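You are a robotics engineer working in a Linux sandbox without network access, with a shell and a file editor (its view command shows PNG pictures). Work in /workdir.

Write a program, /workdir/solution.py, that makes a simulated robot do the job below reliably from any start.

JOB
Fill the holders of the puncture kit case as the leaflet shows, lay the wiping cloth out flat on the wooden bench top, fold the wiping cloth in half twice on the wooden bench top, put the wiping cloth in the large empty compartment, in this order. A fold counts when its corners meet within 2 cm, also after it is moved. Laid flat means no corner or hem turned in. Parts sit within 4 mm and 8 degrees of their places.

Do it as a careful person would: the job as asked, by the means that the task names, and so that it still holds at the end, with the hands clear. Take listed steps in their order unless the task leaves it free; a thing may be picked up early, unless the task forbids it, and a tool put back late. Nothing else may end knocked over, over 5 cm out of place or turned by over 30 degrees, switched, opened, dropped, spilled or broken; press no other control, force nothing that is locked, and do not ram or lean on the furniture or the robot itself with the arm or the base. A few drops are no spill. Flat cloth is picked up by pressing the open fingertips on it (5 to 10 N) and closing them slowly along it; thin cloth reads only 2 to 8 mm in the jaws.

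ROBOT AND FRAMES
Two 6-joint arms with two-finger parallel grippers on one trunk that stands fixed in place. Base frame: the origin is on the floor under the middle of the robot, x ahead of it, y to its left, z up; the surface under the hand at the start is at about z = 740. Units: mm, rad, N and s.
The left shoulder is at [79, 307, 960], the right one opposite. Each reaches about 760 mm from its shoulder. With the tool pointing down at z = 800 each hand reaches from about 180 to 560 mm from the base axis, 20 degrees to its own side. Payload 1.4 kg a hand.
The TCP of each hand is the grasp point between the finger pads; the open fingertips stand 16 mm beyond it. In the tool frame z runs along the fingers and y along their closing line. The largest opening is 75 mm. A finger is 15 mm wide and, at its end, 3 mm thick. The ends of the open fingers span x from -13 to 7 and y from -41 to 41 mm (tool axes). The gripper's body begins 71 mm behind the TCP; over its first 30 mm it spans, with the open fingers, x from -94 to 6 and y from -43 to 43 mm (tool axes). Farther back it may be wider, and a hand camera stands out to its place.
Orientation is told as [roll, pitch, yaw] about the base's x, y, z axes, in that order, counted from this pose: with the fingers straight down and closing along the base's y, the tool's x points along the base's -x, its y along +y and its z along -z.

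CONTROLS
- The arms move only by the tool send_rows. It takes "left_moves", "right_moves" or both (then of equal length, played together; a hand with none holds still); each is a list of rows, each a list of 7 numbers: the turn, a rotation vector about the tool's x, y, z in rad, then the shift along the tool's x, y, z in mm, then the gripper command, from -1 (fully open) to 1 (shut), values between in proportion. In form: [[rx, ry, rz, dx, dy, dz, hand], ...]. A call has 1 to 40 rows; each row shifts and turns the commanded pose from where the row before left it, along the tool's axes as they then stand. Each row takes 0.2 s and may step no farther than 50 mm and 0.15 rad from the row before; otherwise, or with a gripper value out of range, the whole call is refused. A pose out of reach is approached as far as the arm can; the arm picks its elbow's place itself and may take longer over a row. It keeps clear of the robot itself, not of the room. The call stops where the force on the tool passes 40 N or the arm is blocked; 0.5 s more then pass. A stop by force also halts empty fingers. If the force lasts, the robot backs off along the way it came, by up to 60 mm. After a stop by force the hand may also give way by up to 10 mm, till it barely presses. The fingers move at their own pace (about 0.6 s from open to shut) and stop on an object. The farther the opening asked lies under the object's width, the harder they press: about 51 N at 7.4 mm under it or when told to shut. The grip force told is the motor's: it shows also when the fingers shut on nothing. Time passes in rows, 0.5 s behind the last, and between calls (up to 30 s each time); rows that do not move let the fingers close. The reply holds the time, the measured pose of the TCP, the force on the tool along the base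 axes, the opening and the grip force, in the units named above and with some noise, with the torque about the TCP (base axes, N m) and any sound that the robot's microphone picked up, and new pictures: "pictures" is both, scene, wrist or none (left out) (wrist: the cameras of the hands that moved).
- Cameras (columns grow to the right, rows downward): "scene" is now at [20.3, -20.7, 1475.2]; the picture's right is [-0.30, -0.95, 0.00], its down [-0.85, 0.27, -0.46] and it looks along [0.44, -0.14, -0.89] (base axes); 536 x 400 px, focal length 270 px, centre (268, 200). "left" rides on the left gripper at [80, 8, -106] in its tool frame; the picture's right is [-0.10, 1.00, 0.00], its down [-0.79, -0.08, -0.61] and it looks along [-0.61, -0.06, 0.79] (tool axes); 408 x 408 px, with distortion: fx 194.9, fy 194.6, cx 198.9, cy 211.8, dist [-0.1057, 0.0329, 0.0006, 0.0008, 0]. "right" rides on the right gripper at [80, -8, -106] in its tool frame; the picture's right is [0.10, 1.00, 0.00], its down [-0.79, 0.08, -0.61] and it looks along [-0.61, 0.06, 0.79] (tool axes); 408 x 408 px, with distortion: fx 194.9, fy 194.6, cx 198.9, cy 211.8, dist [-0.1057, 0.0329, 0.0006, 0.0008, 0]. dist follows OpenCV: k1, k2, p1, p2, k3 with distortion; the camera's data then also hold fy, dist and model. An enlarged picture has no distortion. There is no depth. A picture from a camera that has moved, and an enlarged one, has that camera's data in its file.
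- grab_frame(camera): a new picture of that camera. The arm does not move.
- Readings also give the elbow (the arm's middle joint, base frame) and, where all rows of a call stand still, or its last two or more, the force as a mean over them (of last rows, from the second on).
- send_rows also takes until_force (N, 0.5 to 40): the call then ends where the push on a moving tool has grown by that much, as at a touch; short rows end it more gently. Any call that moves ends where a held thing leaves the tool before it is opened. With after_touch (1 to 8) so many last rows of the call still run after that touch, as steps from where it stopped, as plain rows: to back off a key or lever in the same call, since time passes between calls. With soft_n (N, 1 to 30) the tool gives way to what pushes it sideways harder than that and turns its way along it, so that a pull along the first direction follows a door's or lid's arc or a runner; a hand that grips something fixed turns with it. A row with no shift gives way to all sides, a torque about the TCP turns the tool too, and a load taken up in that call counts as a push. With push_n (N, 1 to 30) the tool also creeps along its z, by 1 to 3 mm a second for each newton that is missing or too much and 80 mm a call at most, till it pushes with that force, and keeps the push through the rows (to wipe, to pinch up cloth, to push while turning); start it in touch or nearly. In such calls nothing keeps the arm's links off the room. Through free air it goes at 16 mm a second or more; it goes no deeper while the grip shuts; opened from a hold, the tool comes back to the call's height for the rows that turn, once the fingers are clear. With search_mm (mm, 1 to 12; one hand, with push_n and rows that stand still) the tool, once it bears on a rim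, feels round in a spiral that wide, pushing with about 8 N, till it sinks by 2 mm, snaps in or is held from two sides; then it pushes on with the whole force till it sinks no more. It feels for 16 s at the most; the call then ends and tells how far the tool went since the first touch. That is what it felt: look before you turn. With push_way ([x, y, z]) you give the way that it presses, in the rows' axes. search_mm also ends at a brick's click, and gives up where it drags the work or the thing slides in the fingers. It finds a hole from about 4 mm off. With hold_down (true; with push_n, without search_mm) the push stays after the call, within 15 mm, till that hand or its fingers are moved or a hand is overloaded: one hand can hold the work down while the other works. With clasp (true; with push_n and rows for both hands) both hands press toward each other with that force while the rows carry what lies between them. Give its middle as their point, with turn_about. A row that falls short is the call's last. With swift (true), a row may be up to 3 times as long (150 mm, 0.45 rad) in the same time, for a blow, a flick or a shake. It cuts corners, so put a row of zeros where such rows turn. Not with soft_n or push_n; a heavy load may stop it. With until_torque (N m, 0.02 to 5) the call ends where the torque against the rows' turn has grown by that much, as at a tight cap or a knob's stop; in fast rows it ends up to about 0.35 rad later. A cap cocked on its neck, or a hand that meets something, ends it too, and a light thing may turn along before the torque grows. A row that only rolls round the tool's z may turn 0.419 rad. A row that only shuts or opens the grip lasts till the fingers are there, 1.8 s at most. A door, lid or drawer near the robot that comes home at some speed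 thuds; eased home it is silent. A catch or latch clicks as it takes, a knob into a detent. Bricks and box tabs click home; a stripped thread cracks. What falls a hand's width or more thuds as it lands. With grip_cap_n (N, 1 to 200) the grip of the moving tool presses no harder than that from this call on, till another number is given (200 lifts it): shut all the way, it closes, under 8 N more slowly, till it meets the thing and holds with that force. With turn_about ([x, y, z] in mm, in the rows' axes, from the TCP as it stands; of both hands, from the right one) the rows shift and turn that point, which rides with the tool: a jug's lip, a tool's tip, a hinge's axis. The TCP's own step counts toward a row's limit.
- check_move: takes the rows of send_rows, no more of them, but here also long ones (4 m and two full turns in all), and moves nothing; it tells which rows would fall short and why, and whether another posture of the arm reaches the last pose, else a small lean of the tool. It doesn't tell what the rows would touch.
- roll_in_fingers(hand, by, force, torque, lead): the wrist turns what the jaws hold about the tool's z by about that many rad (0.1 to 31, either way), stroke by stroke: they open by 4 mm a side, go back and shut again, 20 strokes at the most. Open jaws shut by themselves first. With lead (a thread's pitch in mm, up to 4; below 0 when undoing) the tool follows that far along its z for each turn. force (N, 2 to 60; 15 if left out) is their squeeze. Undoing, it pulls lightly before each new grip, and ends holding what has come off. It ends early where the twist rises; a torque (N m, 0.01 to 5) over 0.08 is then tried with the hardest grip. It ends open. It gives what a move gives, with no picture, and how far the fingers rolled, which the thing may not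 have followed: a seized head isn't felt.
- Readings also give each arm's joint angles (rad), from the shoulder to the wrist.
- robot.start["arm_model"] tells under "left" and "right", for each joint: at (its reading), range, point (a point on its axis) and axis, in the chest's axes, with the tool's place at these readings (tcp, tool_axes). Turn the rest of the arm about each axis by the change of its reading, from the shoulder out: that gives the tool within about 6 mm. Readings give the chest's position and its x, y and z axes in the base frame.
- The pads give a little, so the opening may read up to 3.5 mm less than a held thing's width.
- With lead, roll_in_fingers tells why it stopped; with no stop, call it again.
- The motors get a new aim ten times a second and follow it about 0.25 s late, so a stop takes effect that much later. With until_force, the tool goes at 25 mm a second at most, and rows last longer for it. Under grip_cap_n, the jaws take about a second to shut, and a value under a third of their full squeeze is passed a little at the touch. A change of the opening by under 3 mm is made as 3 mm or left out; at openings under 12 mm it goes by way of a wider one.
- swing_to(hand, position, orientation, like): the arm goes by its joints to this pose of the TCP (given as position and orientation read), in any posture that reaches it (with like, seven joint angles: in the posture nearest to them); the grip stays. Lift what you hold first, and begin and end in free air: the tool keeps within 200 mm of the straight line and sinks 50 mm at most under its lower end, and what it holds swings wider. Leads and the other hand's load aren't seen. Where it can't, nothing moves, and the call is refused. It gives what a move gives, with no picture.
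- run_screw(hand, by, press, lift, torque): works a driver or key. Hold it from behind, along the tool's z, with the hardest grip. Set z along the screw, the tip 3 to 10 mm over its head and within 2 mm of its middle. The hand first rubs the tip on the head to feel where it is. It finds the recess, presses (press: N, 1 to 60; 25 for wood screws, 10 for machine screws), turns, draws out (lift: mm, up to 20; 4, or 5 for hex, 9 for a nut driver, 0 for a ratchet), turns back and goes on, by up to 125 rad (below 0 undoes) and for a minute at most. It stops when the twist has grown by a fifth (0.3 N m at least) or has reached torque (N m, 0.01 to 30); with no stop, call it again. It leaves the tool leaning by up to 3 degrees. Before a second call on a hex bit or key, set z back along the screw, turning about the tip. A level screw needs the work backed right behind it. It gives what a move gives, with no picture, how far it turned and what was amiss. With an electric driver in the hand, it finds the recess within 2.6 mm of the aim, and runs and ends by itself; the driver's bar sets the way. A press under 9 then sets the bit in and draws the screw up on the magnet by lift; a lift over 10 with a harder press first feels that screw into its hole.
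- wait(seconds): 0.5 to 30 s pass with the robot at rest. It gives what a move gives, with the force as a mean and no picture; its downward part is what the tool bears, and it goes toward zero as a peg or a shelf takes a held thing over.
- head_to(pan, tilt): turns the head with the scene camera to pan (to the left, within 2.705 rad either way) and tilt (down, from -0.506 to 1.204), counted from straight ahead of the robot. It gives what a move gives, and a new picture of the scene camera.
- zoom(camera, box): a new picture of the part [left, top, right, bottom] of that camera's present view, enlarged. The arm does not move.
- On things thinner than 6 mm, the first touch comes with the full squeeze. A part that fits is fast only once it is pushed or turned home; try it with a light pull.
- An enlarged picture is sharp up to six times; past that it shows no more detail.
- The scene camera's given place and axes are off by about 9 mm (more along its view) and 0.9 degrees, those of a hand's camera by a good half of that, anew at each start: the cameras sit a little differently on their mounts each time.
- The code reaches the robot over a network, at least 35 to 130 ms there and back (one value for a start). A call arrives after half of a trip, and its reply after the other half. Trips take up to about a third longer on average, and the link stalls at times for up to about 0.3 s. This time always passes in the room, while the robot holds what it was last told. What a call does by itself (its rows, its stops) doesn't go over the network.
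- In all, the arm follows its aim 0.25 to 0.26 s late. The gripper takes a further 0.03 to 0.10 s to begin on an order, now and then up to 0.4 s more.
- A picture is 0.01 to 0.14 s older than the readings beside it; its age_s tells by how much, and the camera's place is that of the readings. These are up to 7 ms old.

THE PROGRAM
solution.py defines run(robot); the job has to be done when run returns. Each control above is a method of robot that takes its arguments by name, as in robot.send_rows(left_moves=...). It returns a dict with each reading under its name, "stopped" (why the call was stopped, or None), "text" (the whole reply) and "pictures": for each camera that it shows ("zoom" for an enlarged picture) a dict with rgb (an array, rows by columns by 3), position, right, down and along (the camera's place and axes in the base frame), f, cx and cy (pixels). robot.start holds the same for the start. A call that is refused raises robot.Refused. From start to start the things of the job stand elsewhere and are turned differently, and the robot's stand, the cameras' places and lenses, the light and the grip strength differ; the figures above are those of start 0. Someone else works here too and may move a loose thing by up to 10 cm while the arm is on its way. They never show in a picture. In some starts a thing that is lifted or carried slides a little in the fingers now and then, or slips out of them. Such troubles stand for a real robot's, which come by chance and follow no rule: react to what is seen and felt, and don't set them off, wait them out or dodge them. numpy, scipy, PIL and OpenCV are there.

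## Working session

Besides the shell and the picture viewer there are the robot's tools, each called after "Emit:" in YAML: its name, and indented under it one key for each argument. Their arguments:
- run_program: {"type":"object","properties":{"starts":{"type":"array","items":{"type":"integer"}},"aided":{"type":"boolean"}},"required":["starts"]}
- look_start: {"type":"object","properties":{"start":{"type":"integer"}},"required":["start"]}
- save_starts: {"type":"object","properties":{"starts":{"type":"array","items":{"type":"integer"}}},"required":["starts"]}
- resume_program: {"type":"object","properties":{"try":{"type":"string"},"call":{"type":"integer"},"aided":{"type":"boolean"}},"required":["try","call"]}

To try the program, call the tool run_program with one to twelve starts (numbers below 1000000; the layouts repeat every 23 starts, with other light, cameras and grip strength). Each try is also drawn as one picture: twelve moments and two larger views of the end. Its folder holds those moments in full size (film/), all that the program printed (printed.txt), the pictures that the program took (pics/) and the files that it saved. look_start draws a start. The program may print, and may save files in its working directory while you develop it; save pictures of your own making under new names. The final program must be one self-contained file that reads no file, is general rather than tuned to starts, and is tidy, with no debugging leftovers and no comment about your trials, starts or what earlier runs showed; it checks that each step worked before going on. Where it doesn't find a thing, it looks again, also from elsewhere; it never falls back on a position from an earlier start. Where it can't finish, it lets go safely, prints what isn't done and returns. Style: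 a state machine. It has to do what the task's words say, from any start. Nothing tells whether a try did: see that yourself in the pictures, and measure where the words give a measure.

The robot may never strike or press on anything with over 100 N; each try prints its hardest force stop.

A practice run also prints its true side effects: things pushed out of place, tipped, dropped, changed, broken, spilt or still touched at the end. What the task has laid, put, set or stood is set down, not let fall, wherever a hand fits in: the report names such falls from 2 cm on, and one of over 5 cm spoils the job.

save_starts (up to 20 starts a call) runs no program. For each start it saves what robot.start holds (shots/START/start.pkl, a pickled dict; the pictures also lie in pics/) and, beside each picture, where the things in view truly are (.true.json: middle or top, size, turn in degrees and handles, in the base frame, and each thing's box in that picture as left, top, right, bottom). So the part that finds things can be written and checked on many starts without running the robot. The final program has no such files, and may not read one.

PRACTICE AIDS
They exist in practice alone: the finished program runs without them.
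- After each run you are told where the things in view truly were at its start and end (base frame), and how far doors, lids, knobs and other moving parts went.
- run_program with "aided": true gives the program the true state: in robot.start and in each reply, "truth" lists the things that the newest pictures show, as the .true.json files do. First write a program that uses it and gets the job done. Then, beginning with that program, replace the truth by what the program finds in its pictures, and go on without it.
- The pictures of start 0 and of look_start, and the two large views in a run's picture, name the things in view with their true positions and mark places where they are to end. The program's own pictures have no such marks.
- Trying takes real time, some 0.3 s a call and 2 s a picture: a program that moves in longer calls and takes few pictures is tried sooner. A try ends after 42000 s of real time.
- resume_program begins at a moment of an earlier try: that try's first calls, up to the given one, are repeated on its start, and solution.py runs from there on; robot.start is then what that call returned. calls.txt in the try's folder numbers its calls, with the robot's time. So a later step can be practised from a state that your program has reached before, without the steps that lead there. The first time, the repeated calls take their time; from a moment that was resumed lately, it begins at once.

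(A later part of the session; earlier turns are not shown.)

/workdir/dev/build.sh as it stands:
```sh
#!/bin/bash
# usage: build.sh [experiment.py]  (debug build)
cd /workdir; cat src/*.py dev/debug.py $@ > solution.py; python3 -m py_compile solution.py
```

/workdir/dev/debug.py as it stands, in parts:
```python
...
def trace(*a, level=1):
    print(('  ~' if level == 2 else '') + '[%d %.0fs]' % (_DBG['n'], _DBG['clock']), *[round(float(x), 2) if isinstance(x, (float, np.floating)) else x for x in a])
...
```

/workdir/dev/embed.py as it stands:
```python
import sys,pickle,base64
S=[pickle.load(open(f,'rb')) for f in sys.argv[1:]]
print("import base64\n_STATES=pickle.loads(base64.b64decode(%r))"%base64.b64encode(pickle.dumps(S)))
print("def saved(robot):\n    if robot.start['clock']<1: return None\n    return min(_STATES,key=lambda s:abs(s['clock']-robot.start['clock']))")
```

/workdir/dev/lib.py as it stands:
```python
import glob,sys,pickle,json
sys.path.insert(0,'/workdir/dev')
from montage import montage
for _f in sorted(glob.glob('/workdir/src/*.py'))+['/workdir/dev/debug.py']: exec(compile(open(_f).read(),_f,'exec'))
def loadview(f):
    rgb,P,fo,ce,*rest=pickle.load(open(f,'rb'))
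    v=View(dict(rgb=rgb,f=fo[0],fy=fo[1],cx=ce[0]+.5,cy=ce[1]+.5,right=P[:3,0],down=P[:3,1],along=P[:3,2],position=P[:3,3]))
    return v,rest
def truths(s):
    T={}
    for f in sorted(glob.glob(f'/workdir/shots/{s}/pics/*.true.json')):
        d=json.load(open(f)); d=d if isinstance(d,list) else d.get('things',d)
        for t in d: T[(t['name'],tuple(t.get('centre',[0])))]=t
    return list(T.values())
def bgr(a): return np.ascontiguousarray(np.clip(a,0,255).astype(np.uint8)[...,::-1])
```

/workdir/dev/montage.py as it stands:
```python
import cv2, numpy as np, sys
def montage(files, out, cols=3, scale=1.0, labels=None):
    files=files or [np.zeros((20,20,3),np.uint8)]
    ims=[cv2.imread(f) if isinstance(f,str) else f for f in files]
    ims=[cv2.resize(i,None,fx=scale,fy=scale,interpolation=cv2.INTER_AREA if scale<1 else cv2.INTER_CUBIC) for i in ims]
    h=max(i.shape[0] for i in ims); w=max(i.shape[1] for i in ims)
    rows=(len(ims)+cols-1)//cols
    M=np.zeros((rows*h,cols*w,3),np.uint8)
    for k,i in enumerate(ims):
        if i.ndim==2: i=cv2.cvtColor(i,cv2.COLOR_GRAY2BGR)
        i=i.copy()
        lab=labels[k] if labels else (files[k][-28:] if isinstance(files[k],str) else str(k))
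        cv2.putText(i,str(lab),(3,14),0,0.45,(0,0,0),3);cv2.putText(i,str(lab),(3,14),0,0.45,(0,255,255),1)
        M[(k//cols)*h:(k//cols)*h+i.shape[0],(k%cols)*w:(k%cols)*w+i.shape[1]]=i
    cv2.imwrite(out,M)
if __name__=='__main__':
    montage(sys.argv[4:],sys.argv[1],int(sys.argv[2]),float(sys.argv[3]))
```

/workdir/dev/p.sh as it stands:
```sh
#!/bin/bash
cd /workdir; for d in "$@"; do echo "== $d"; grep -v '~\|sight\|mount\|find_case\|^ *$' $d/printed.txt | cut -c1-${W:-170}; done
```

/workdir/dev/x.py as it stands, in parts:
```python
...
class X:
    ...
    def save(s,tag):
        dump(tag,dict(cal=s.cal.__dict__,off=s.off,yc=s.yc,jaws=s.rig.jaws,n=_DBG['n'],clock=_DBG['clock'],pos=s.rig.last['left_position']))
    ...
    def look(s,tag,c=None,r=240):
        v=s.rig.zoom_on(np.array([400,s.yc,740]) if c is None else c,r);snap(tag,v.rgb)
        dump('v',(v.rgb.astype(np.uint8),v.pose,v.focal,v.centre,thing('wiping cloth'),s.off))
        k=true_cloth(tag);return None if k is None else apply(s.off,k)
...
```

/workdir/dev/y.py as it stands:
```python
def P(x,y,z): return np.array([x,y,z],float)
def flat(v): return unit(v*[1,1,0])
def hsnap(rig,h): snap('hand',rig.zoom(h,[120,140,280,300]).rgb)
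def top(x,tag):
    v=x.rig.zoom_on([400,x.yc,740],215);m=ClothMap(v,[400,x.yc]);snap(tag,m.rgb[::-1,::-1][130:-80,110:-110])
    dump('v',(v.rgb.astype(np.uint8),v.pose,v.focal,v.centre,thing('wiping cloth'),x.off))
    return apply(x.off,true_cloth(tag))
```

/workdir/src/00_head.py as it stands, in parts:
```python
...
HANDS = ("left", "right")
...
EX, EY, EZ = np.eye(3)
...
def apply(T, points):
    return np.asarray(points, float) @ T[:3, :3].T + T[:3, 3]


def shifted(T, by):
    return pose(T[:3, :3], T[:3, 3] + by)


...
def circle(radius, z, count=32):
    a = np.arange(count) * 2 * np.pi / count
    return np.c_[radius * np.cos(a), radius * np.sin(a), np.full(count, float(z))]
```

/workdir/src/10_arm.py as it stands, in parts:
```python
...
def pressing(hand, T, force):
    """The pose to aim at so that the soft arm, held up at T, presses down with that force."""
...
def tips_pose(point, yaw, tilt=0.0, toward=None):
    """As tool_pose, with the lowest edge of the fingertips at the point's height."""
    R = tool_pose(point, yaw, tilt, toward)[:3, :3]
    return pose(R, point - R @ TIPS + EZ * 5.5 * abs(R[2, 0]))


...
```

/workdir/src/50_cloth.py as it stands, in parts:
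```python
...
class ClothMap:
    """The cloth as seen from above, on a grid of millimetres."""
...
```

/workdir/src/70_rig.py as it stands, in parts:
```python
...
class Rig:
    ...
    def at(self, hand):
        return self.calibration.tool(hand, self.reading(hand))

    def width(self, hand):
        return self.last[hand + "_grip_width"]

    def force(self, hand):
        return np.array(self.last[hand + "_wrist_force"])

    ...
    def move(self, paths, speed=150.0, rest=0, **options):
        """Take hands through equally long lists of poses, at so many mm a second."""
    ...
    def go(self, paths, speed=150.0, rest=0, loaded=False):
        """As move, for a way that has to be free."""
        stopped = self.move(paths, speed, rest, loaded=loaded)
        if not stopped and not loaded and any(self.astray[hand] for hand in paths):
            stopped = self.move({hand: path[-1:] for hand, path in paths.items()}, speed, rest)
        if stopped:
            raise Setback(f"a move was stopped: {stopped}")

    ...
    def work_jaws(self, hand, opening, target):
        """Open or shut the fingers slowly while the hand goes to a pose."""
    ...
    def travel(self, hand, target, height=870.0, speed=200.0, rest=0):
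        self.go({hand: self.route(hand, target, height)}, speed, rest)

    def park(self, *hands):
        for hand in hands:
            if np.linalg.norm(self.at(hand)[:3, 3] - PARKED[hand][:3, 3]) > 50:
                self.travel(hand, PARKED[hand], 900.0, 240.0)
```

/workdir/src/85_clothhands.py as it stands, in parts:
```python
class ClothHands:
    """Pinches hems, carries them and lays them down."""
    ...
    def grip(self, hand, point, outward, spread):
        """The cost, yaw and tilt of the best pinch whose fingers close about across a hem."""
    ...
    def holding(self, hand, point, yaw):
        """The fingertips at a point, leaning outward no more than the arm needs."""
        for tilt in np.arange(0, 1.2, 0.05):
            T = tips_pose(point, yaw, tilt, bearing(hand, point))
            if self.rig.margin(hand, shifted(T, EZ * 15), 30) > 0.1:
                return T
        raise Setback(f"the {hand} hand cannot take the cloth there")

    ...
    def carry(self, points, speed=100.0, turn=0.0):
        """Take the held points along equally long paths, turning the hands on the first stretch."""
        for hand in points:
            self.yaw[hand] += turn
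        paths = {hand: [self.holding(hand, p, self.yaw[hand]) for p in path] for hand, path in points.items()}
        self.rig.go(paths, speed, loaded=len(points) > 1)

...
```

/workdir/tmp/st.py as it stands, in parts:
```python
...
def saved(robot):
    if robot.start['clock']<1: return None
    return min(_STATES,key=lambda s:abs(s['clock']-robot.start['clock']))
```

Emit:
run_program:
  starts: [35,36,37,38,39,40,41,42,43,44,45]
  aided: true

```text
start 35: the program ran to its end; ended at 7 s after 18 calls; force stops 0; side effects: none; picture: runs/022_start35/film.png
truly, at the start (base frame, mm): puncture kit case middle [449.0, -153.0, 751.0], turned -73.0 degrees; tyre lever middle [380.0, 193.0, 755.0], turned -90.0 degrees; tyre lever middle [380.0, 103.0, 755.0], turned -90.0 degrees; gas cartridge middle [380.0, 147.0, 760.0], turned -90.0 degrees; gas cartridge middle [380.0, 57.0, 760.0], turned -90.0 degrees; patch tin middle [250.0, 64.0, 760.0], turned -90.0 degrees; spoke key middle [250.0, 134.0, 757.0], turned -90.0 degrees; glue bottle middle [257.0, 246.0, 753.0], turned 180.0 degrees; wiping cloth middle [610.0, 206.0, 755.0], its own corners [[632.0, 230.0, 741.0], [674.0, 159.0, 741.0], [527.0, 148.0, 743.0], [554.0, 328.0, 741.0]], 30% lying open; wooden bench top top [590.0, -300.0, 740.0], turned -90.0 degrees; large empty compartment top [541.0, -125.0, 744.0], turned -73.0 degrees; puncture parts board middle [320.0, 125.0, 746.0], turned -90.0 degrees
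truly, at the end (base frame, mm): puncture kit case middle [449.0, -153.0, 751.0], turned -73.0 degrees; tyre lever middle [380.0, 193.0, 755.0], turned -90.0 degrees; tyre lever middle [380.0, 103.0, 755.0], turned -90.0 degrees; gas cartridge middle [380.0, 147.0, 760.0], turned -90.0 degrees; gas cartridge middle [380.0, 57.0, 760.0], turned -90.0 degrees; patch tin middle [250.0, 64.0, 760.0], turned -90.0 degrees; spoke key middle [250.0, 134.0, 757.0], turned -90.0 degrees; glue bottle middle [257.0, 246.0, 753.0], turned 180.0 degrees; wiping cloth middle [610.0, 206.0, 755.0], its own corners [[632.0, 230.0, 741.0], [674.0, 159.0, 741.0], [527.0, 148.0, 743.0], [554.0, 328.0, 741.0]], 30% lying open; wooden bench top top [590.0, -300.0, 740.0], turned -90.0 degrees; large empty compartment top [541.0, -125.0, 744.0], turned -73.0 degrees; puncture parts board middle [320.0, 125.0, 746.0], turned -90.0 degrees; torch middle [439.0, 694.0, 970.0], turned 1.0 degrees

start 36: the program ran to its end; ended at 8 s after 18 calls; force stops 0; side effects: none; picture: runs/022_start36/film.png
truly, at the start (base frame, mm): puncture kit case middle [459.0, -105.0, 751.0], turned -79.0 degrees; tyre lever middle [478.0, 270.0, 755.0], turned 139.0 degrees; tyre lever middle [447.0, 151.0, 755.0], turned -80.0 degrees; gas cartridge middle [439.0, 194.0, 760.0], turned -80.0 degrees; gas cartridge middle [454.0, 105.0, 760.0], turned -80.0 degrees; patch tin middle [352.0, 98.0, 760.0], turned -52.0 degrees; spoke key middle [321.0, 170.0, 757.0], turned -160.0 degrees; glue bottle middle [317.0, 236.0, 775.0], turned -124.0 degrees; wiping cloth middle [710.0, 244.0, 755.0], its own corners [[736.0, 271.0, 747.0], [775.0, 217.0, 741.0], [625.0, 151.0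, 741.0], [617.0, 343.0, 741.0]], 32% lying open; wooden bench top top [640.0, -250.0, 740.0], turned -90.0 degrees; large empty compartment top [553.0, -87.0, 744.0], turned -79.0 degrees; puncture parts board middle [384.0, 162.0, 746.0], turned -80.0 degrees
truly, at the end (base frame, mm): puncture kit case middle [459.0, -105.0, 751.0], turned -79.0 degrees; tyre lever middle [478.0, 270.0, 755.0], turned 139.0 degrees; tyre lever middle [447.0, 151.0, 755.0], turned -80.0 degrees; gas cartridge middle [439.0, 194.0, 760.0], turned -80.0 degrees; gas cartridge middle [454.0, 105.0, 760.0], turned -80.0 degrees; patch tin middle [352.0, 98.0, 760.0], turned -52.0 degrees; spoke key middle [321.0, 170.0, 757.0], turned -160.0 degrees; glue bottle middle [317.0, 236.0, 775.0], turned -124.0 degrees; wiping cloth middle [710.0, 244.0, 755.0], its own corners [[736.0, 271.0, 747.0], [775.0, 217.0, 741.0], [625.0, 151.0, 741.0], [617.0, 343.0, 741.0]], 32% lying open; wooden bench top top [640.0, -250.0, 740.0], turned -90.0 degrees; large empty compartment top [553.0, -87.0, 744.0], turned -79.0 degrees; puncture parts board middle [384.0, 162.0, 746.0], turned -80.0 degrees

start 37: the program ran to its end; ended at 7 s after 18 calls; force stops 0; side effects: none; picture: runs/022_start37/film.png
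truly, at the start (base frame, mm): puncture kit case middle [474.0, -106.0, 751.0], turned -79.0 degrees; tyre lever middle [464.0, 243.0, 755.0], turned -94.0 degrees; tyre lever middle [458.0, 154.0, 755.0], turned -94.0 degrees; gas cartridge middle [427.0, 200.0, 760.0], turned 79.0 degrees; gas cartridge middle [455.0, 108.0, 760.0], turned -94.0 degrees; patch tin middle [362.0, 126.0, 760.0], turned 83.0 degrees; spoke key middle [330.0, 193.0, 757.0], turned -94.0 degrees; glue bottle middle [318.0, 270.0, 775.0], turned 12.0 degrees; wiping cloth middle [653.0, 198.0, 759.0], its own corners [[687.0, 237.0, 744.0], [715.0, 177.0, 741.0], [569.0, 144.0, 741.0], [565.0, 292.0, 741.0]], 27% lying open; large empty compartment top [568.0, -87.0, 744.0], turned -79.0 degrees; torch middle [489.0, 744.0, 970.0], turned 1.0 degrees; puncture parts board middle [399.0, 179.0, 746.0], turned -94.0 degrees
truly, at the end (base frame, mm): puncture kit case middle [474.0, -106.0, 751.0], turned -79.0 degrees; tyre lever middle [464.0, 243.0, 755.0], turned -94.0 degrees; tyre lever middle [458.0, 154.0, 755.0], turned -94.0 degrees; gas cartridge middle [427.0, 200.0, 760.0], turned 79.0 degrees; gas cartridge middle [455.0, 108.0, 760.0], turned -94.0 degrees; patch tin middle [362.0, 126.0, 760.0], turned 83.0 degrees; spoke key middle [330.0, 193.0, 757.0], turned -94.0 degrees; glue bottle middle [318.0, 270.0, 775.0], turned 12.0 degrees; wiping cloth middle [653.0, 198.0, 759.0], its own corners [[687.0, 237.0, 744.0], [715.0, 177.0, 741.0], [569.0, 144.0, 741.0], [565.0, 292.0, 741.0]], 27% lying open; wooden bench top top [640.0, -250.0, 740.0], turned -90.0 degrees; large empty compartment top [568.0, -87.0, 744.0], turned -79.0 degrees; puncture parts board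 middle [399.0, 179.0, 746.0], turned -94.0 degrees

start 38: the program ran to its end; ended at 6 s after 18 calls; force stops 0; side effects: none; picture: runs/022_start38/film.png
truly, at the start (base frame, mm): puncture kit case middle [509.0, -108.0, 751.0], turned -105.0 degrees; tyre lever middle [374.0, 264.0, 755.0], turned 142.0 degrees; tyre lever middle [443.0, 142.0, 755.0], turned -92.0 degrees; gas cartridge middle [387.0, 181.0, 760.0], turned -98.0 degrees; gas cartridge middle [442.0, 96.0, 760.0], turned -92.0 degrees; patch tin middle [312.0, 108.0, 760.0], turned -92.0 degrees; spoke key middle [303.0, 165.0, 757.0], turned 83.0 degrees; glue bottle middle [297.0, 261.0, 775.0], turned 48.0 degrees; wiping cloth middle [696.0, 203.0, 757.0], its own corners [[736.0, 236.0, 745.0], [761.0, 156.0, 741.0], [597.0, 145.0, 743.0], [656.0, 317.0, 742.0]], 29% lying open; wooden bench top top [640.0, -250.0, 740.0], turned -90.0 degrees; large empty compartment top [602.0, -132.0, 744.0], turned -105.0 degrees; puncture parts board middle [384.0, 166.0, 746.0], turned -92.0 degrees
truly, at the end (base frame, mm): puncture kit case middle [509.0, -108.0, 751.0], turned -105.0 degrees; tyre lever middle [374.0, 264.0, 755.0], turned 142.0 degrees; tyre lever middle [443.0, 142.0, 755.0], turned -92.0 degrees; gas cartridge middle [387.0, 181.0, 760.0], turned -98.0 degrees; gas cartridge middle [442.0, 96.0, 760.0], turned -92.0 degrees; patch tin middle [312.0, 108.0, 760.0], turned -92.0 degrees; spoke key middle [303.0, 165.0, 757.0], turned 83.0 degrees; glue bottle middle [297.0, 261.0, 775.0], turned 48.0 degrees; wiping cloth middle [696.0, 203.0, 757.0], its own corners [[736.0, 236.0, 745.0], [761.0, 156.0, 741.0], [597.0, 145.0, 743.0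], [656.0, 317.0, 742.0]], 29% lying open; wooden bench top top [640.0, -250.0, 740.0], turned -90.0 degrees; large empty compartment top [602.0, -132.0, 744.0], turned -105.0 degrees; puncture parts board middle [384.0, 166.0, 746.0], turned -92.0 degrees

start 39: the program ran to its end; ended at 7 s after 18 calls; force stops 0; side effects: none; picture: runs/022_start39/film.png
truly, at the start (base frame, mm): puncture kit case middle [447.0, -62.0, 751.0], turned -83.0 degrees; tyre lever middle [403.0, 330.0, 751.0], turned -84.0 degrees; tyre lever middle [404.0, 203.0, 755.0], turned -87.0 degrees; gas cartridge middle [363.0, 248.0, 760.0], turned -102.0 degrees; gas cartridge middle [406.0, 156.0, 760.0], turned -87.0 degrees; patch tin middle [306.0, 145.0, 760.0], turned -5.0 degrees; spoke key middle [273.0, 228.0, 757.0], turned -87.0 degrees; glue bottle middle [270.0, 287.0, 775.0], turned -87.0 degrees; wiping cloth middle [612.0, 313.0, 753.0], its own corners [[631.0, 343.0, 743.0], [674.0, 288.0, 741.0], [513.0, 229.0, 741.0], [529.0, 422.0, 741.0]], 34% lying open; large empty compartment top [542.0, -51.0, 744.0], turned -83.0 degrees; puncture parts board middle [343.0, 222.0, 746.0], turned -87.0 degrees
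truly, at the end (base frame, mm): puncture kit case middle [447.0, -62.0, 751.0], turned -83.0 degrees; tyre lever middle [403.0, 330.0, 751.0], turned -84.0 degrees; tyre lever middle [404.0, 203.0, 755.0], turned -87.0 degrees; gas cartridge middle [363.0, 248.0, 760.0], turned -102.0 degrees; gas cartridge middle [406.0, 156.0, 760.0], turned -87.0 degrees; patch tin middle [306.0, 145.0, 760.0], turned -5.0 degrees; spoke key middle [273.0, 228.0, 757.0], turned -87.0 degrees; glue bottle middle [270.0, 287.0, 775.0], turned -87.0 degrees; wiping cloth middle [612.0, 313.0, 753.0], its own corners [[631.0, 343.0, 743.0], [674.0, 288.0, 741.0], [513.0, 229.0, 741.0], [529.0, 422.0, 741.0]], 34% lying open; wooden bench top top [590.0, -200.0, 740.0], turned -90.0 degrees; large empty compartment top [542.0, -51.0, 744.0], turned -83.0 degrees; puncture parts board middle [343.0, 222.0, 746.0], turned -87.0 degrees

start 40: the program ran to its end; ended at 7 s after 18 calls; force stops 0; side effects: none; picture: runs/022_start40/film.png
truly, at the start (base frame, mm): puncture kit case middle [409.0, -114.0, 751.0], turned -92.0 degrees; tyre lever middle [371.0, 211.0, 755.0], turned -60.0 degrees; tyre lever middle [351.0, 94.0, 755.0], turned -91.0 degrees; gas cartridge middle [352.0, 138.0, 760.0], turned -91.0 degrees; gas cartridge middle [350.0, 48.0, 760.0], turned -91.0 degrees; patch tin middle [220.0, 57.0, 760.0], turned -91.0 degrees; spoke key middle [221.0, 127.0, 757.0], turned -91.0 degrees; glue bottle middle [232.0, 195.0, 775.0], turned 37.0 degrees; wiping cloth middle [613.0, 208.0, 762.0], its own corners [[634.0, 223.0, 741.0], [677.0, 130.0, 741.0], [525.0, 161.0, 745.0], [582.0, 321.0, 742.0]], 27% lying open; wooden bench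 top top [540.0, -300.0, 740.0], turned -90.0 degrees; large empty compartment top [505.0, -118.0, 744.0], turned -92.0 degrees; puncture parts board middle [291.0, 117.0, 746.0], turned -91.0 degrees
truly, at the end (base frame, mm): puncture kit case middle [409.0, -114.0, 751.0], turned -92.0 degrees; tyre lever middle [371.0, 211.0, 755.0], turned -60.0 degrees; tyre lever middle [351.0, 94.0, 755.0], turned -91.0 degrees; gas cartridge middle [352.0, 138.0, 760.0], turned -91.0 degrees; gas cartridge middle [350.0, 48.0, 760.0], turned -91.0 degrees; patch tin middle [220.0, 57.0, 760.0], turned -91.0 degrees; spoke key middle [221.0, 127.0, 757.0], turned -91.0 degrees; glue bottle middle [232.0, 195.0, 775.0], turned 37.0 degrees; wiping cloth middle [613.0, 208.0, 762.0], its own corners [[634.0, 223.0, 741.0], [677.0, 130.0, 741.0], [525.0, 161.0, 745.0], [582.0, 321.0, 742.0]], 27% lying open; wooden bench top top [540.0, -300.0, 740.0], turned -90.0 degrees; large empty compartment top [505.0, -118.0, 744.0], turned -92.0 degrees; torch middle [389.0, 694.0, 970.0], turned 1.0 degrees; puncture parts board middle [291.0, 117.0, 746.0], turned -91.0 degrees

start 41: the program ran to its end; ended at 6 s after 18 calls; force stops 0; side effects: none; picture: runs/022_start41/film.png
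truly, at the start (base frame, mm): puncture kit case middle [446.0, -235.0, 751.0], turned 96.0 degrees; tyre lever middle [417.0, 121.0, 751.0], turned -80.0 degrees; tyre lever middle [401.0, -4.0, 755.0], turned -90.0 degrees; gas cartridge middle [401.0, 40.0, 760.0], turned -90.0 degrees; gas cartridge middle [416.0, -50.0, 760.0], turned -89.0 degrees; patch tin middle [280.0, -66.0, 760.0], turned 153.0 degrees; spoke key middle [314.0, 18.0, 757.0], turned -87.0 degrees; glue bottle middle [291.0, 154.0, 753.0], turned 1.0 degrees; wiping cloth middle [609.0, 126.0, 755.0], its own corners [[681.0, 136.0, 741.0], [662.0, 65.0, 741.0], [499.0, 109.0, 743.0], [626.0, 236.0, 727.0]], 30% lying open; large empty compartment top [350.0, -246.0, 744.0], turned 96.0 degrees; torch middle [439.0, 594.0, 970.0], turned 1.0 degrees; puncture parts board middle [341.0, 18.0, 746.0], turned -90.0 degrees
truly, at the end (base frame, mm): puncture kit case middle [446.0, -235.0, 751.0], turned 96.0 degrees; tyre lever middle [417.0, 121.0, 751.0], turned -80.0 degrees; tyre lever middle [401.0, -4.0, 755.0], turned -90.0 degrees; gas cartridge middle [401.0, 40.0, 760.0], turned -90.0 degrees; gas cartridge middle [416.0, -50.0, 760.0], turned -89.0 degrees; patch tin middle [280.0, -66.0, 760.0], turned 153.0 degrees; spoke key middle [314.0, 18.0, 757.0], turned -87.0 degrees; glue bottle middle [291.0, 154.0, 753.0], turned 1.0 degrees; wiping cloth middle [609.0, 126.0, 755.0], its own corners [[681.0, 136.0, 741.0], [662.0, 65.0, 741.0], [499.0, 109.0, 743.0], [626.0, 236.0, 727.0]], 30% lying open; wooden bench top top [590.0, -400.0, 740.0], turned -90.0 degrees; large empty compartment top [350.0, -246.0, 744.0], turned 96.0 degrees; torch middle [439.0, 594.0, 970.0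], turned 1.0 degrees

start 42: the program ran to its end; ended at 6 s after 18 calls; force stops 0; side effects: none; picture: runs/022_start42/film.png
truly, at the start (base frame, mm): puncture kit case middle [405.0, -140.0, 751.0], turned -102.0 degrees; tyre lever middle [398.0, 185.0, 755.0], turned -89.0 degrees; tyre lever middle [399.0, 95.0, 755.0], turned -89.0 degrees; gas cartridge middle [398.0, 139.0, 760.0], turned -89.0 degrees; gas cartridge middle [399.0, 49.0, 760.0], turned -89.0 degrees; patch tin middle [279.0, 52.0, 760.0], turned 15.0 degrees; spoke key middle [268.0, 125.0, 757.0], turned -89.0 degrees; glue bottle middle [298.0, 195.0, 775.0], turned -83.0 degrees; wiping cloth middle [598.0, 155.0, 759.0], its own corners [[633.0, 175.0, 741.0], [656.0, 104.0, 741.0], [521.0, 88.0, 744.0], [564.0, 282.0, 741.0]], 30% lying open; wooden bench top top [590.0, -300.0, 740.0], turned -90.0 degrees; large empty compartment top [499.0, -160.0, 744.0], turned -102.0 degrees; puncture parts board middle [339.0, 117.0, 746.0], turned -89.0 degrees
truly, at the end (base frame, mm): puncture kit case middle [405.0, -140.0, 751.0], turned -102.0 degrees; tyre lever middle [398.0, 185.0, 755.0], turned -89.0 degrees; tyre lever middle [399.0, 95.0, 755.0], turned -89.0 degrees; gas cartridge middle [398.0, 139.0, 760.0], turned -89.0 degrees; gas cartridge middle [399.0, 49.0, 760.0], turned -89.0 degrees; patch tin middle [279.0, 52.0, 760.0], turned 15.0 degrees; spoke key middle [268.0, 125.0, 757.0], turned -89.0 degrees; glue bottle middle [298.0, 195.0, 775.0], turned -83.0 degrees; wiping cloth middle [598.0, 155.0, 759.0], its own corners [[633.0, 175.0, 741.0], [656.0, 104.0, 741.0], [521.0, 88.0, 744.0], [564.0, 282.0, 741.0]], 30% lying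 open; wooden bench top top [590.0, -300.0, 740.0], turned -90.0 degrees; large empty compartment top [499.0, -160.0, 744.0], turned -102.0 degrees; puncture parts board middle [339.0, 117.0, 746.0], turned -89.0 degrees; torch middle [439.0, 694.0, 970.0], turned 1.0 degrees

start 43: the program ran to its end; ended at 7 s after 18 calls; force stops 0; side effects: none; picture: runs/022_start43/film.png
truly, at the start (base frame, mm): puncture kit case middle [338.0, -192.0, 751.0], turned -77.0 degrees; tyre lever middle [321.0, 177.0, 754.0], turned 158.0 degrees; tyre lever middle [251.0, 43.0, 755.0], turned -3.0 degrees; gas cartridge middle [320.0, 98.0, 760.0], turned -88.0 degrees; gas cartridge middle [358.0, 24.0, 760.0], turned 68.0 degrees; patch tin middle [193.0, 10.0, 760.0], turned -88.0 degrees; spoke key middle [245.0, 138.0, 757.0], turned -81.0 degrees; glue bottle middle [196.0, 158.0, 775.0], turned 34.0 degrees; wiping cloth middle [505.0, 158.0, 756.0], its own corners [[556.0, 178.0, 741.0], [587.0, 119.0, 741.0], [395.0, 121.0, 742.0], [466.0, 283.0, 741.0]], 30% lying open; wooden bench top top [540.0, -350.0, 740.0], turned -90.0 degrees; large empty compartment top [431.0, -170.0, 744.0], turned -77.0 degrees; puncture parts board middle [260.0, 74.0, 746.0], turned -88.0 degrees
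truly, at the end (base frame, mm): puncture kit case middle [338.0, -192.0, 751.0], turned -77.0 degrees; tyre lever middle [321.0, 177.0, 754.0], turned 158.0 degrees; tyre lever middle [251.0, 43.0, 755.0], turned -3.0 degrees; gas cartridge middle [320.0, 98.0, 760.0], turned -88.0 degrees; gas cartridge middle [358.0, 24.0, 760.0], turned 68.0 degrees; patch tin middle [193.0, 10.0, 760.0], turned -88.0 degrees; spoke key middle [245.0, 138.0, 757.0], turned -81.0 degrees; glue bottle middle [196.0, 158.0, 775.0], turned 34.0 degrees; wiping cloth middle [505.0, 158.0, 756.0], its own corners [[556.0, 178.0, 741.0], [587.0, 119.0, 741.0], [395.0, 121.0, 742.0], [466.0, 283.0, 741.0]], 30% lying open; wooden bench top top [540.0, -350.0, 740.0], turned -90.0 degrees; large empty compartment top [431.0, -170.0, 744.0], turned -77.0 degrees; torch middle [389.0, 644.0, 970.0], turned 1.0 degrees

start 44: the program ran to its end; ended at 7 s after 18 calls; force stops 0; side effects: none; picture: runs/022_start44/film.png
truly, at the start (base frame, mm): puncture kit case middle [356.0, -215.0, 751.0], turned -87.0 degrees; tyre lever middle [309.0, 179.0, 754.0], turned 17.0 degrees; tyre lever middle [309.0, 54.0, 755.0], turned -95.0 degrees; gas cartridge middle [313.0, 97.0, 760.0], turned -95.0 degrees; gas cartridge middle [338.0, 3.0, 760.0], turned -101.0 degrees; patch tin middle [177.0, 26.0, 760.0], turned -95.0 degrees; spoke key middle [198.0, 103.0, 757.0], turned 41.0 degrees; glue bottle middle [225.0, 152.0, 775.0], turned -173.0 degrees; wiping cloth middle [576.0, 206.0, 759.0], its own corners [[622.0, 229.0, 741.0], [639.0, 157.0, 741.0], [488.0, 156.0, 744.0], [541.0, 276.0, 692.0]], 26% lying open; wooden bench top top [540.0, -350.0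, 740.0], turned -90.0 degrees; large empty compartment top [452.0, -210.0, 744.0], turned -87.0 degrees; puncture parts board middle [251.0, 80.0, 746.0], turned -95.0 degrees
truly, at the end (base frame, mm): puncture kit case middle [356.0, -215.0, 751.0], turned -87.0 degrees; tyre lever middle [309.0, 179.0, 754.0], turned 17.0 degrees; tyre lever middle [309.0, 54.0, 755.0], turned -95.0 degrees; gas cartridge middle [313.0, 97.0, 760.0], turned -95.0 degrees; gas cartridge middle [338.0, 3.0, 760.0], turned -101.0 degrees; patch tin middle [177.0, 26.0, 760.0], turned -95.0 degrees; spoke key middle [198.0, 103.0, 757.0], turned 41.0 degrees; glue bottle middle [225.0, 152.0, 775.0], turned -173.0 degrees; wiping cloth middle [576.0, 206.0, 759.0], its own corners [[622.0, 229.0, 741.0], [639.0, 157.0, 741.0], [488.0, 156.0, 744.0], [541.0, 276.0, 692.0]], 26% lying open; wooden bench top top [540.0, -350.0, 740.0], turned -90.0 degrees; large empty compartment top [452.0, -210.0, 744.0], turned -87.0 degrees; puncture parts board middle [251.0, 80.0, 746.0], turned -95.0 degrees

start 45: the program ran to its end; ended at 7 s after 18 calls; force stops 0; side effects: none; picture: runs/022_start45/film.png
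truly, at the start (base frame, mm): puncture kit case middle [432.0, 53.0, 751.0], turned -95.0 degrees; tyre lever middle [376.0, 385.0, 755.0], turned -91.0 degrees; tyre lever middle [374.0, 295.0, 755.0], turned -91.0 degrees; gas cartridge middle [375.0, 338.0, 760.0], turned -91.0 degrees; gas cartridge middle [373.0, 248.0, 760.0], turned -91.0 degrees; patch tin middle [268.0, 251.0, 760.0], turned -46.0 degrees; spoke key middle [236.0, 325.0, 757.0], turned -61.0 degrees; glue bottle middle [286.0, 395.0, 775.0], turned -111.0 degrees; wiping cloth middle [595.0, 408.0, 756.0], its own corners [[633.0, 449.0, 741.0], [672.0, 394.0, 741.0], [527.0, 317.0, 741.0], [534.0, 515.0, 741.0]], 30% lying open; wooden bench top top [590.0, -100.0, 740.0], turned -90.0 degrees; large empty compartment top [528.0, 44.0, 744.0], turned -95.0 degrees; puncture parts board middle [314.0, 318.0, 746.0], turned -91.0 degrees
truly, at the end (base frame, mm): puncture kit case middle [432.0, 53.0, 751.0], turned -95.0 degrees; tyre lever middle [376.0, 385.0, 755.0], turned -91.0 degrees; tyre lever middle [374.0, 295.0, 755.0], turned -91.0 degrees; gas cartridge middle [375.0, 338.0, 760.0], turned -91.0 degrees; gas cartridge middle [373.0, 248.0, 760.0], turned -91.0 degrees; patch tin middle [268.0, 251.0, 760.0], turned -46.0 degrees; spoke key middle [236.0, 325.0, 757.0], turned -61.0 degrees; glue bottle middle [286.0, 395.0, 775.0], turned -111.0 degrees; wiping cloth middle [595.0, 408.0, 756.0], its own corners [[633.0, 449.0, 741.0], [672.0, 394.0, 741.0], [527.0, 317.0, 741.0], [534.0, 515.0, 741.0]], 30% lying open; wooden bench top top [590.0, -100.0, 740.0], turned -90.0 degrees; large empty compartment top [528.0, 44.0, 744.0], turned -95.0 degrees; puncture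 parts board middle [314.0, 318.0, 746.0], turned -91.0 degrees
```

```bash
cd /workdir && cat >> dev/lib.py <<'E'
def survey(s):
    d=glob.glob(f'/workdir/runs/02[12]_start{s}')[0];S={}
    def ld(f):
        v,(e,c)=loadview(f);v.clear=c.astype(np.float32);return v,e
    S['scene'],(tr,S['off'],S['case'])=ld(glob.glob(d+'/*_scene.pkl')[0]);S['truth']=tr
    for k in ('heap','board'): S[k]=ld(glob.glob(d+f'/*_{k}.pkl')[0])[0]
    S['parts']=[ld(f) for f in sorted(glob.glob(d+'/*_part.pkl'))]
    S['get']=lambda n:[t for t in tr if t['name']==n]
    return S
E
cat > tmp/a.py <<'E'
exec(open('dev/lib.py').read())
ims=[];L=[]
for s in range(23,46):
    S=survey(s);t=S['get']('wiping cloth')[0];c=apply(S['off'],t['centre'])
    m=ClothMap(S['heap'],c,150)
    im=bgr(m.rgb); cs,_=cv2.findContours(m.mask.astype(np.uint8),0,1); cv2.drawContours(im,cs,-1,(255,0,0),1)
    for i,k in enumerate(apply(S['off'],t['own_corners'])):
        p=(k-m.grid[0,0]).astype(int);cv2.circle(im,(int(p[1]),int(p[0])),4,(0,255,0) if i==2 else (255,255,0),1)
    ims.append(im[::-1,::-1].copy());L.append('%d'%(s-23))
montage(ims,'tmp/m.png',6,0.85,L)
E
python3 tmp/a.py
```

```text
(no output)
```

View /workdir/tmp/m.png

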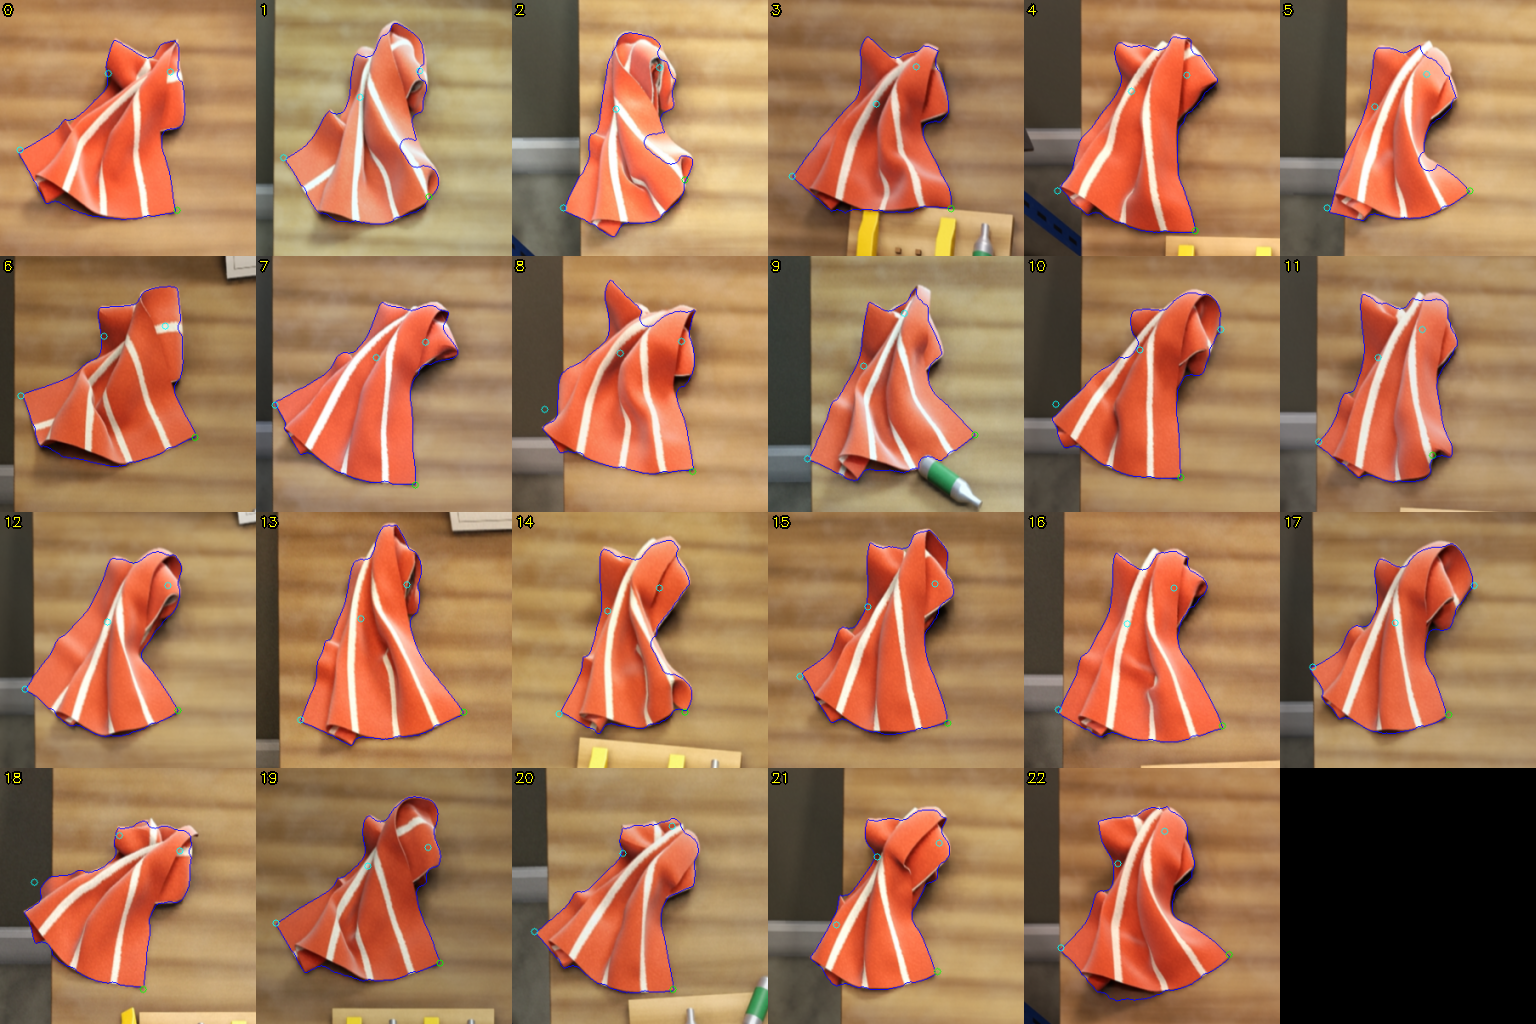

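```bash
cd /workdir && cat > dev/e5.py <<'E'
def opinch(x,ch,h,p,out,opening=36,press=8.5):
    rig=x.rig;p=P(p[0],p[1],741)
    cost,ch.yaw[h],tilt=ch.grip(h,p,out,(0,0));T=tips_pose(p,ch.yaw[h],tilt)
    rig.jaws[h]=opening;rig.travel(h,shifted(T,EZ*40),810.0)
    rig.go({h:[shifted(T,EZ*3),pressing(h,T,press)]},70,loaded=True)
    rig.work_jaws(h,0.0,pressing(h,T,press));trace('pinch',h,tilt,rig.width(h),rig.at(h)[:3,3]-T[:3,3],rig.force(h))
    rig.move({h:[shifted(T,EZ*20)]},70);hsnap(rig,h);trace('lifted',rig.width(h))
def orelease(x,ch,h,point,opening=42,press=4):
    rig=x.rig;T=ch.holding(h,P(*point[:2],743),ch.yaw[h])
    rig.go({h:[T,pressing(h,T,press)]},50,loaded=True);hsnap(rig,h)
    rig.work_jaws(h,opening,pressing(h,T,press));hsnap(rig,h);trace('rel',h,rig.at(h)[:3,3]-T[:3,3],rig.force(h))
    rig.go({h:[shifted(T,EZ*25)]},70,loaded=True);hsnap(rig,h)
def arc(a,b,peak):
    return [a+(b-a)*u+EZ*z for u,z in ((0.1,0.35*peak),(0.3,0.8*peak),(0.5,peak),(0.75,0.65*peak),(0.92,0.35*peak),(1,20))]
def main(robot):
    x=X(robot,saved(robot));rig=x.rig;ch=ClothHands(rig)
    k=x.look('heap');k[:,2]=741;D=28
    al=flat(k[3]-k[2]);out=-np.cross(al,EZ)
    S={'left':k[3]-al*15-out*D,'right':k[2]+al*15-out*D}
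    for h in HANDS: opinch(x,ch,h,S[h],out)
    k=x.look('heap');k[:,2]=741;E={'left':k[0]-al*15+out*D,'right':k[1]+al*15+out*D}
    ch.carry({h:arc(S[h],E[h],90) for h in HANDS});x.look('heap')
    for h in HANDS: orelease(x,ch,h,E[h])
    rig.park(*HANDS);k=top(x,'fold1');x.save('s3');k[:,2]=741
    h='right';s=(k[1]+k[2])/2+out*60+al*D
    opinch(x,ch,h,s,-al,40);k=x.look('heap');k[:,2]=741;e=(k[0]+k[3])/2+out*60-al*D
    ch.carry({h:arc(s,e,90)});orelease(x,ch,h,e,46)
    rig.park(*HANDS);k=top(x,'fold2');x.save('s4');k[:,2]=741
E
python3 dev/embed.py runs/019_start7/*_s2.pkl > tmp/st.py; dev/build.sh dev/x.py dev/y.py tmp/st.py dev/e5.py
```

```text
(no output)
```

Emit:
resume_program:
  try: "019_start7"
  call: 92
  aided: true

```text
start 7: the program ran to its end; ended at 228 s after 51 calls; force stops 0; side effects: none; picture: runs/023_start7/film.png
truly, at the start (base frame, mm): puncture kit case middle [450.0, -86.0, 751.0], turned -94.0 degrees; tyre lever middle [369.0, 239.0, 755.0], turned -90.0 degrees; tyre lever middle [370.0, 149.0, 755.0], turned -90.0 degrees; gas cartridge middle [370.0, 193.0, 760.0], turned -90.0 degrees; gas cartridge middle [370.0, 103.0, 760.0], turned -90.0 degrees; patch tin middle [240.0, 110.0, 760.0], turned -90.0 degrees; spoke key middle [240.0, 180.0, 757.0], turned -90.0 degrees; glue bottle middle [265.0, 233.0, 775.0], turned 167.0 degrees; wiping cloth middle [622.0, 235.0, 752.0], its own corners [[654.0, 244.0, 743.0], [671.0, 186.0, 741.0], [503.0, 199.0, 743.0], [598.0, 364.0, 742.0]], 33% lying open; wooden bench top top [590.0, -250.0, 740.0], turned -90.0 degrees; large empty compartment top [546.0, -92.0, 744.0], turned -94.0 degrees; puncture parts board middle [310.0, 171.0, 746.0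], turned -90.0 degrees
truly, at the end (base frame, mm): puncture kit case middle [448.0, -504.0, 751.0], turned -94.0 degrees; tyre lever middle [369.0, 239.0, 755.0], turned -90.0 degrees; tyre lever middle [370.0, 149.0, 755.0], turned -90.0 degrees; gas cartridge middle [370.0, 193.0, 760.0], turned -90.0 degrees; gas cartridge middle [370.0, 103.0, 760.0], turned -90.0 degrees; patch tin middle [240.0, 110.0, 760.0], turned -90.0 degrees; spoke key middle [240.0, 180.0, 757.0], turned -90.0 degrees; glue bottle middle [265.0, 233.0, 775.0], turned 167.0 degrees; wiping cloth middle [428.0, -80.0, 749.0], its own corners [[490.0, -11.0, 742.0], [448.0, -106.0, 757.0], [430.0, -19.0, 776.0], [435.0, -19.0, 748.0]], 22% lying open; wooden bench top top [590.0, -250.0, 740.0], turned -90.0 degrees; large empty compartment top [544.0, -511.0, 744.0], turned -94.0 degrees; puncture parts board middle [310.0, 171.0, 746.0], turned -90.0 degrees
```

```bash
cd /workdir && dev/p.sh runs/023*; python3 - <<'E'
exec(open('dev/lib.py').read())
fs=sorted(glob.glob('runs/023*/*hand.jpg')+glob.glob('runs/023*/*fold?.jpg'))
montage([cv2.resize(cv2.imread(f),(300,300)) for f in fs],'tmp/m.png',5,1,[f[-13:] for f in fs])
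E
```

```text
== runs/023_start7
[97 153s] TRUE cloth heap [[524, 17, 742], [525, -249, 743], [265, -269, 744], [252, 7, 742]] 0.97 751.0 
[101 162s] pinch left 0.0 2.2 [-4.38  0.56  0.44] [ 1.1 -1.3 11.1]
[103 163s] lifted 2.2
[106 181s] pinch right 0.0 8.4 [0.76 0.93 0.83] [-0.5 -0.4  9.2]
[108 182s] lifted 8.2
[109 182s] TRUE cloth heap [[509, 10, 742], [498, -260, 743], [277, -266, 743], [270, 9, 741]] 0.85 768.0 
[111 186s] TRUE cloth heap [[512, 9, 742], [498, -260, 743], [460, -259, 750], [477, 0, 760]] 0.41 790.0 
[115 190s] rel left [-2.2   0.89  1.73] [ 0.8 -0.8  3.7]
[121 195s] rel right [3.94 0.46 0.54] [2.2 0.2 3.2]
[126 204s] TRUE cloth fold1 [[496, 14, 742], [490, -262, 742], [437, -260, 744], [448, 5, 746]] 0.42 768.0 
[129 213s] NOTE send_rows stopped in row 7 (right hand): the held thing left the tool; the commanded pose is now the measured one
[130 214s] pinch right 0.0 2.0 [-1.33 -2.62 -0.13] [0.3 0.1 9.5]
[132 215s] lifted 2.0
[133 215s] TRUE cloth heap [[484, 5, 742], [484, -268, 742], [428, -269, 765], [433, -8, 746]] 0.4 770.0 
[139 224s] rel right [6.34 5.28 0.45] [-3.5 -2.   3.8]
[143 228s] TRUE cloth fold2 [[490, -11, 742], [448, -106, 757], [430, -19, 776], [435, -19, 748]] 0.22 794.0 
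```

View /workdir/tmp/m.png

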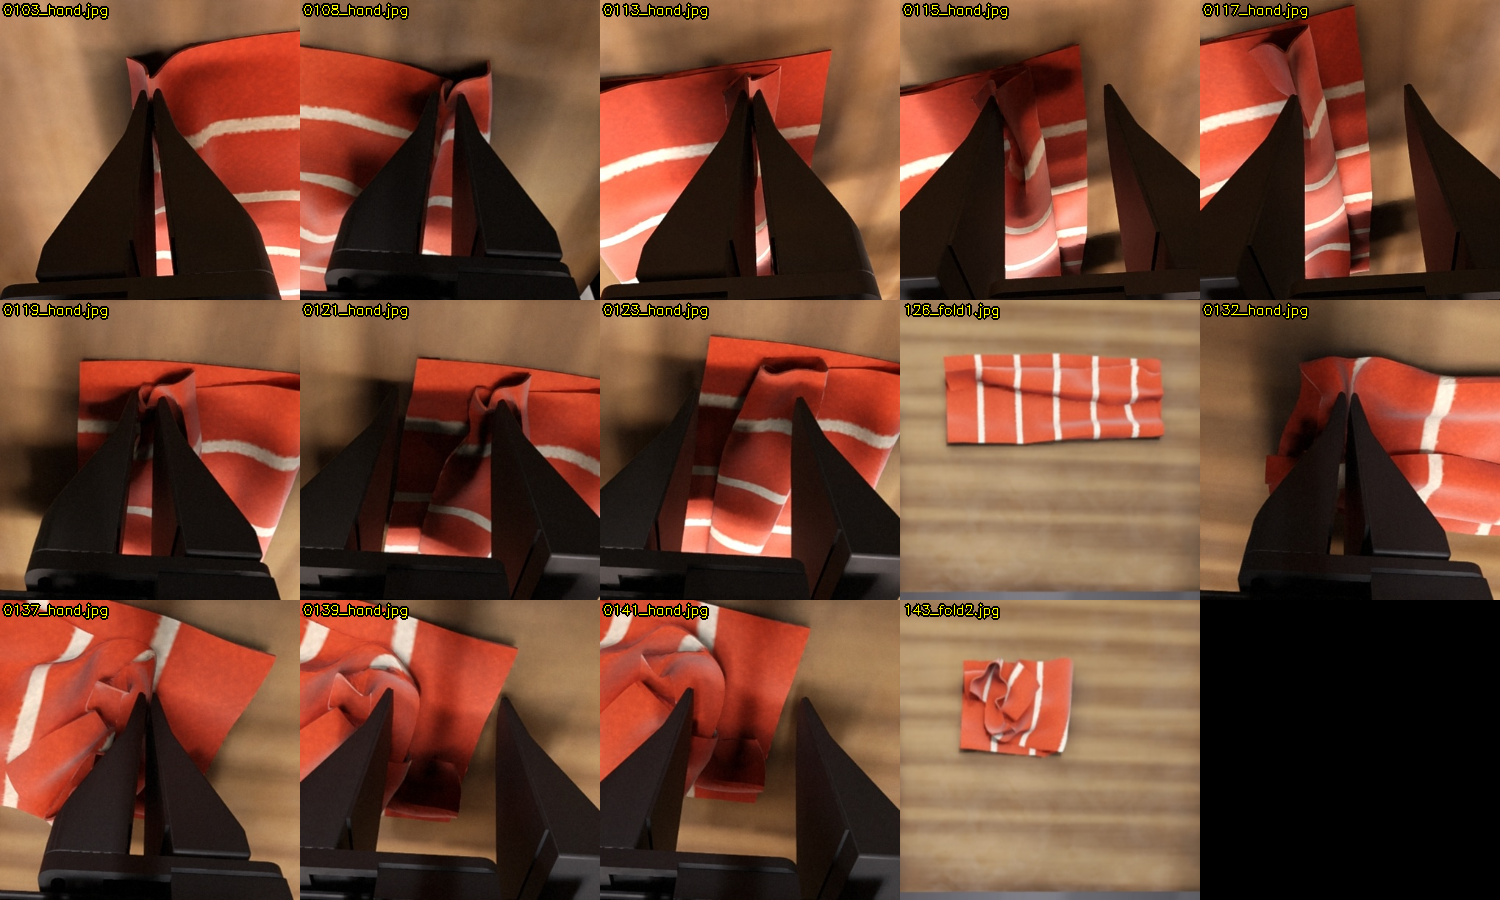

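```bash
cd /workdir && dev/p.sh runs/020* | cut -c1-130; python3 - <<'E'
exec(open('dev/lib.py').read())
fs=sorted(glob.glob('runs/020*/*hand.jpg')+glob.glob('runs/020*/*fold?.jpg'))+sorted(glob.glob('runs/019*/*hand.jpg'))[:8]
montage([cv2.resize(cv2.imread(f),(280,280)) for f in fs],'tmp/m.png',5,1,[f[5:8]+f[-13:] for f in fs])
E
```

```text
== runs/020_start7
[97 153s] TRUE cloth heap [[524, 17, 742], [525, -249, 743], [265, -269, 744], [252, 7, 742]] 0.97 751.0 
[101 162s] pinch left -1.52 0.0 2.8 [-12.51   0.46   0.24] [-3.2  0.6  9.4]
[102 163s] lifted 2.8
[105 170s] pinch right 1.62 0.0 2.8 [-14.44  -0.95   0.93] [-2.9  0.7  9. ]
[106 171s] lifted 2.8
[107 171s] TRUE cloth heap [[517, 19, 742], [520, -250, 743], [298, -262, 753], [278, 9, 745]] 0.88 765.0 
[109 176s] TRUE cloth heap [[520, 18, 742], [520, -250, 743], [499, -244, 759], [500, 12, 768]] 0.46 786.0 
[120 193s] TRUE cloth fold1 [[520, 19, 741], [520, -252, 741], [518, -250, 756], [510, 16, 757]] 0.48 757.0 
[124 202s] pinch left 0.05 0.24 4.0 [-3.41 11.2  -3.34] [-4.4  4.9  9.1]
[125 203s] lifted 4.0
[127 203s] TRUE cloth heap [[509, 23, 746], [517, -248, 741], [515, -246, 756], [505, 18, 760]] 0.45 768.0 
[134 216s] TRUE cloth fold2 [[535, -268, 752], [516, -249, 741], [529, -248, 743], [537, -274, 741]] 0.29 757.0 
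[137 224s] pinch right 0.05 0.0 3.5 [  1.32 -10.36   0.76] [ 0.5 -0.2  8.1]
[138 225s] lifted 3.4
[149 241s] TRUE cloth end [[618, -575, 762], [629, -422, 762], [611, -549, 747], [605, -573, 745]] 0.31 779.0 
```

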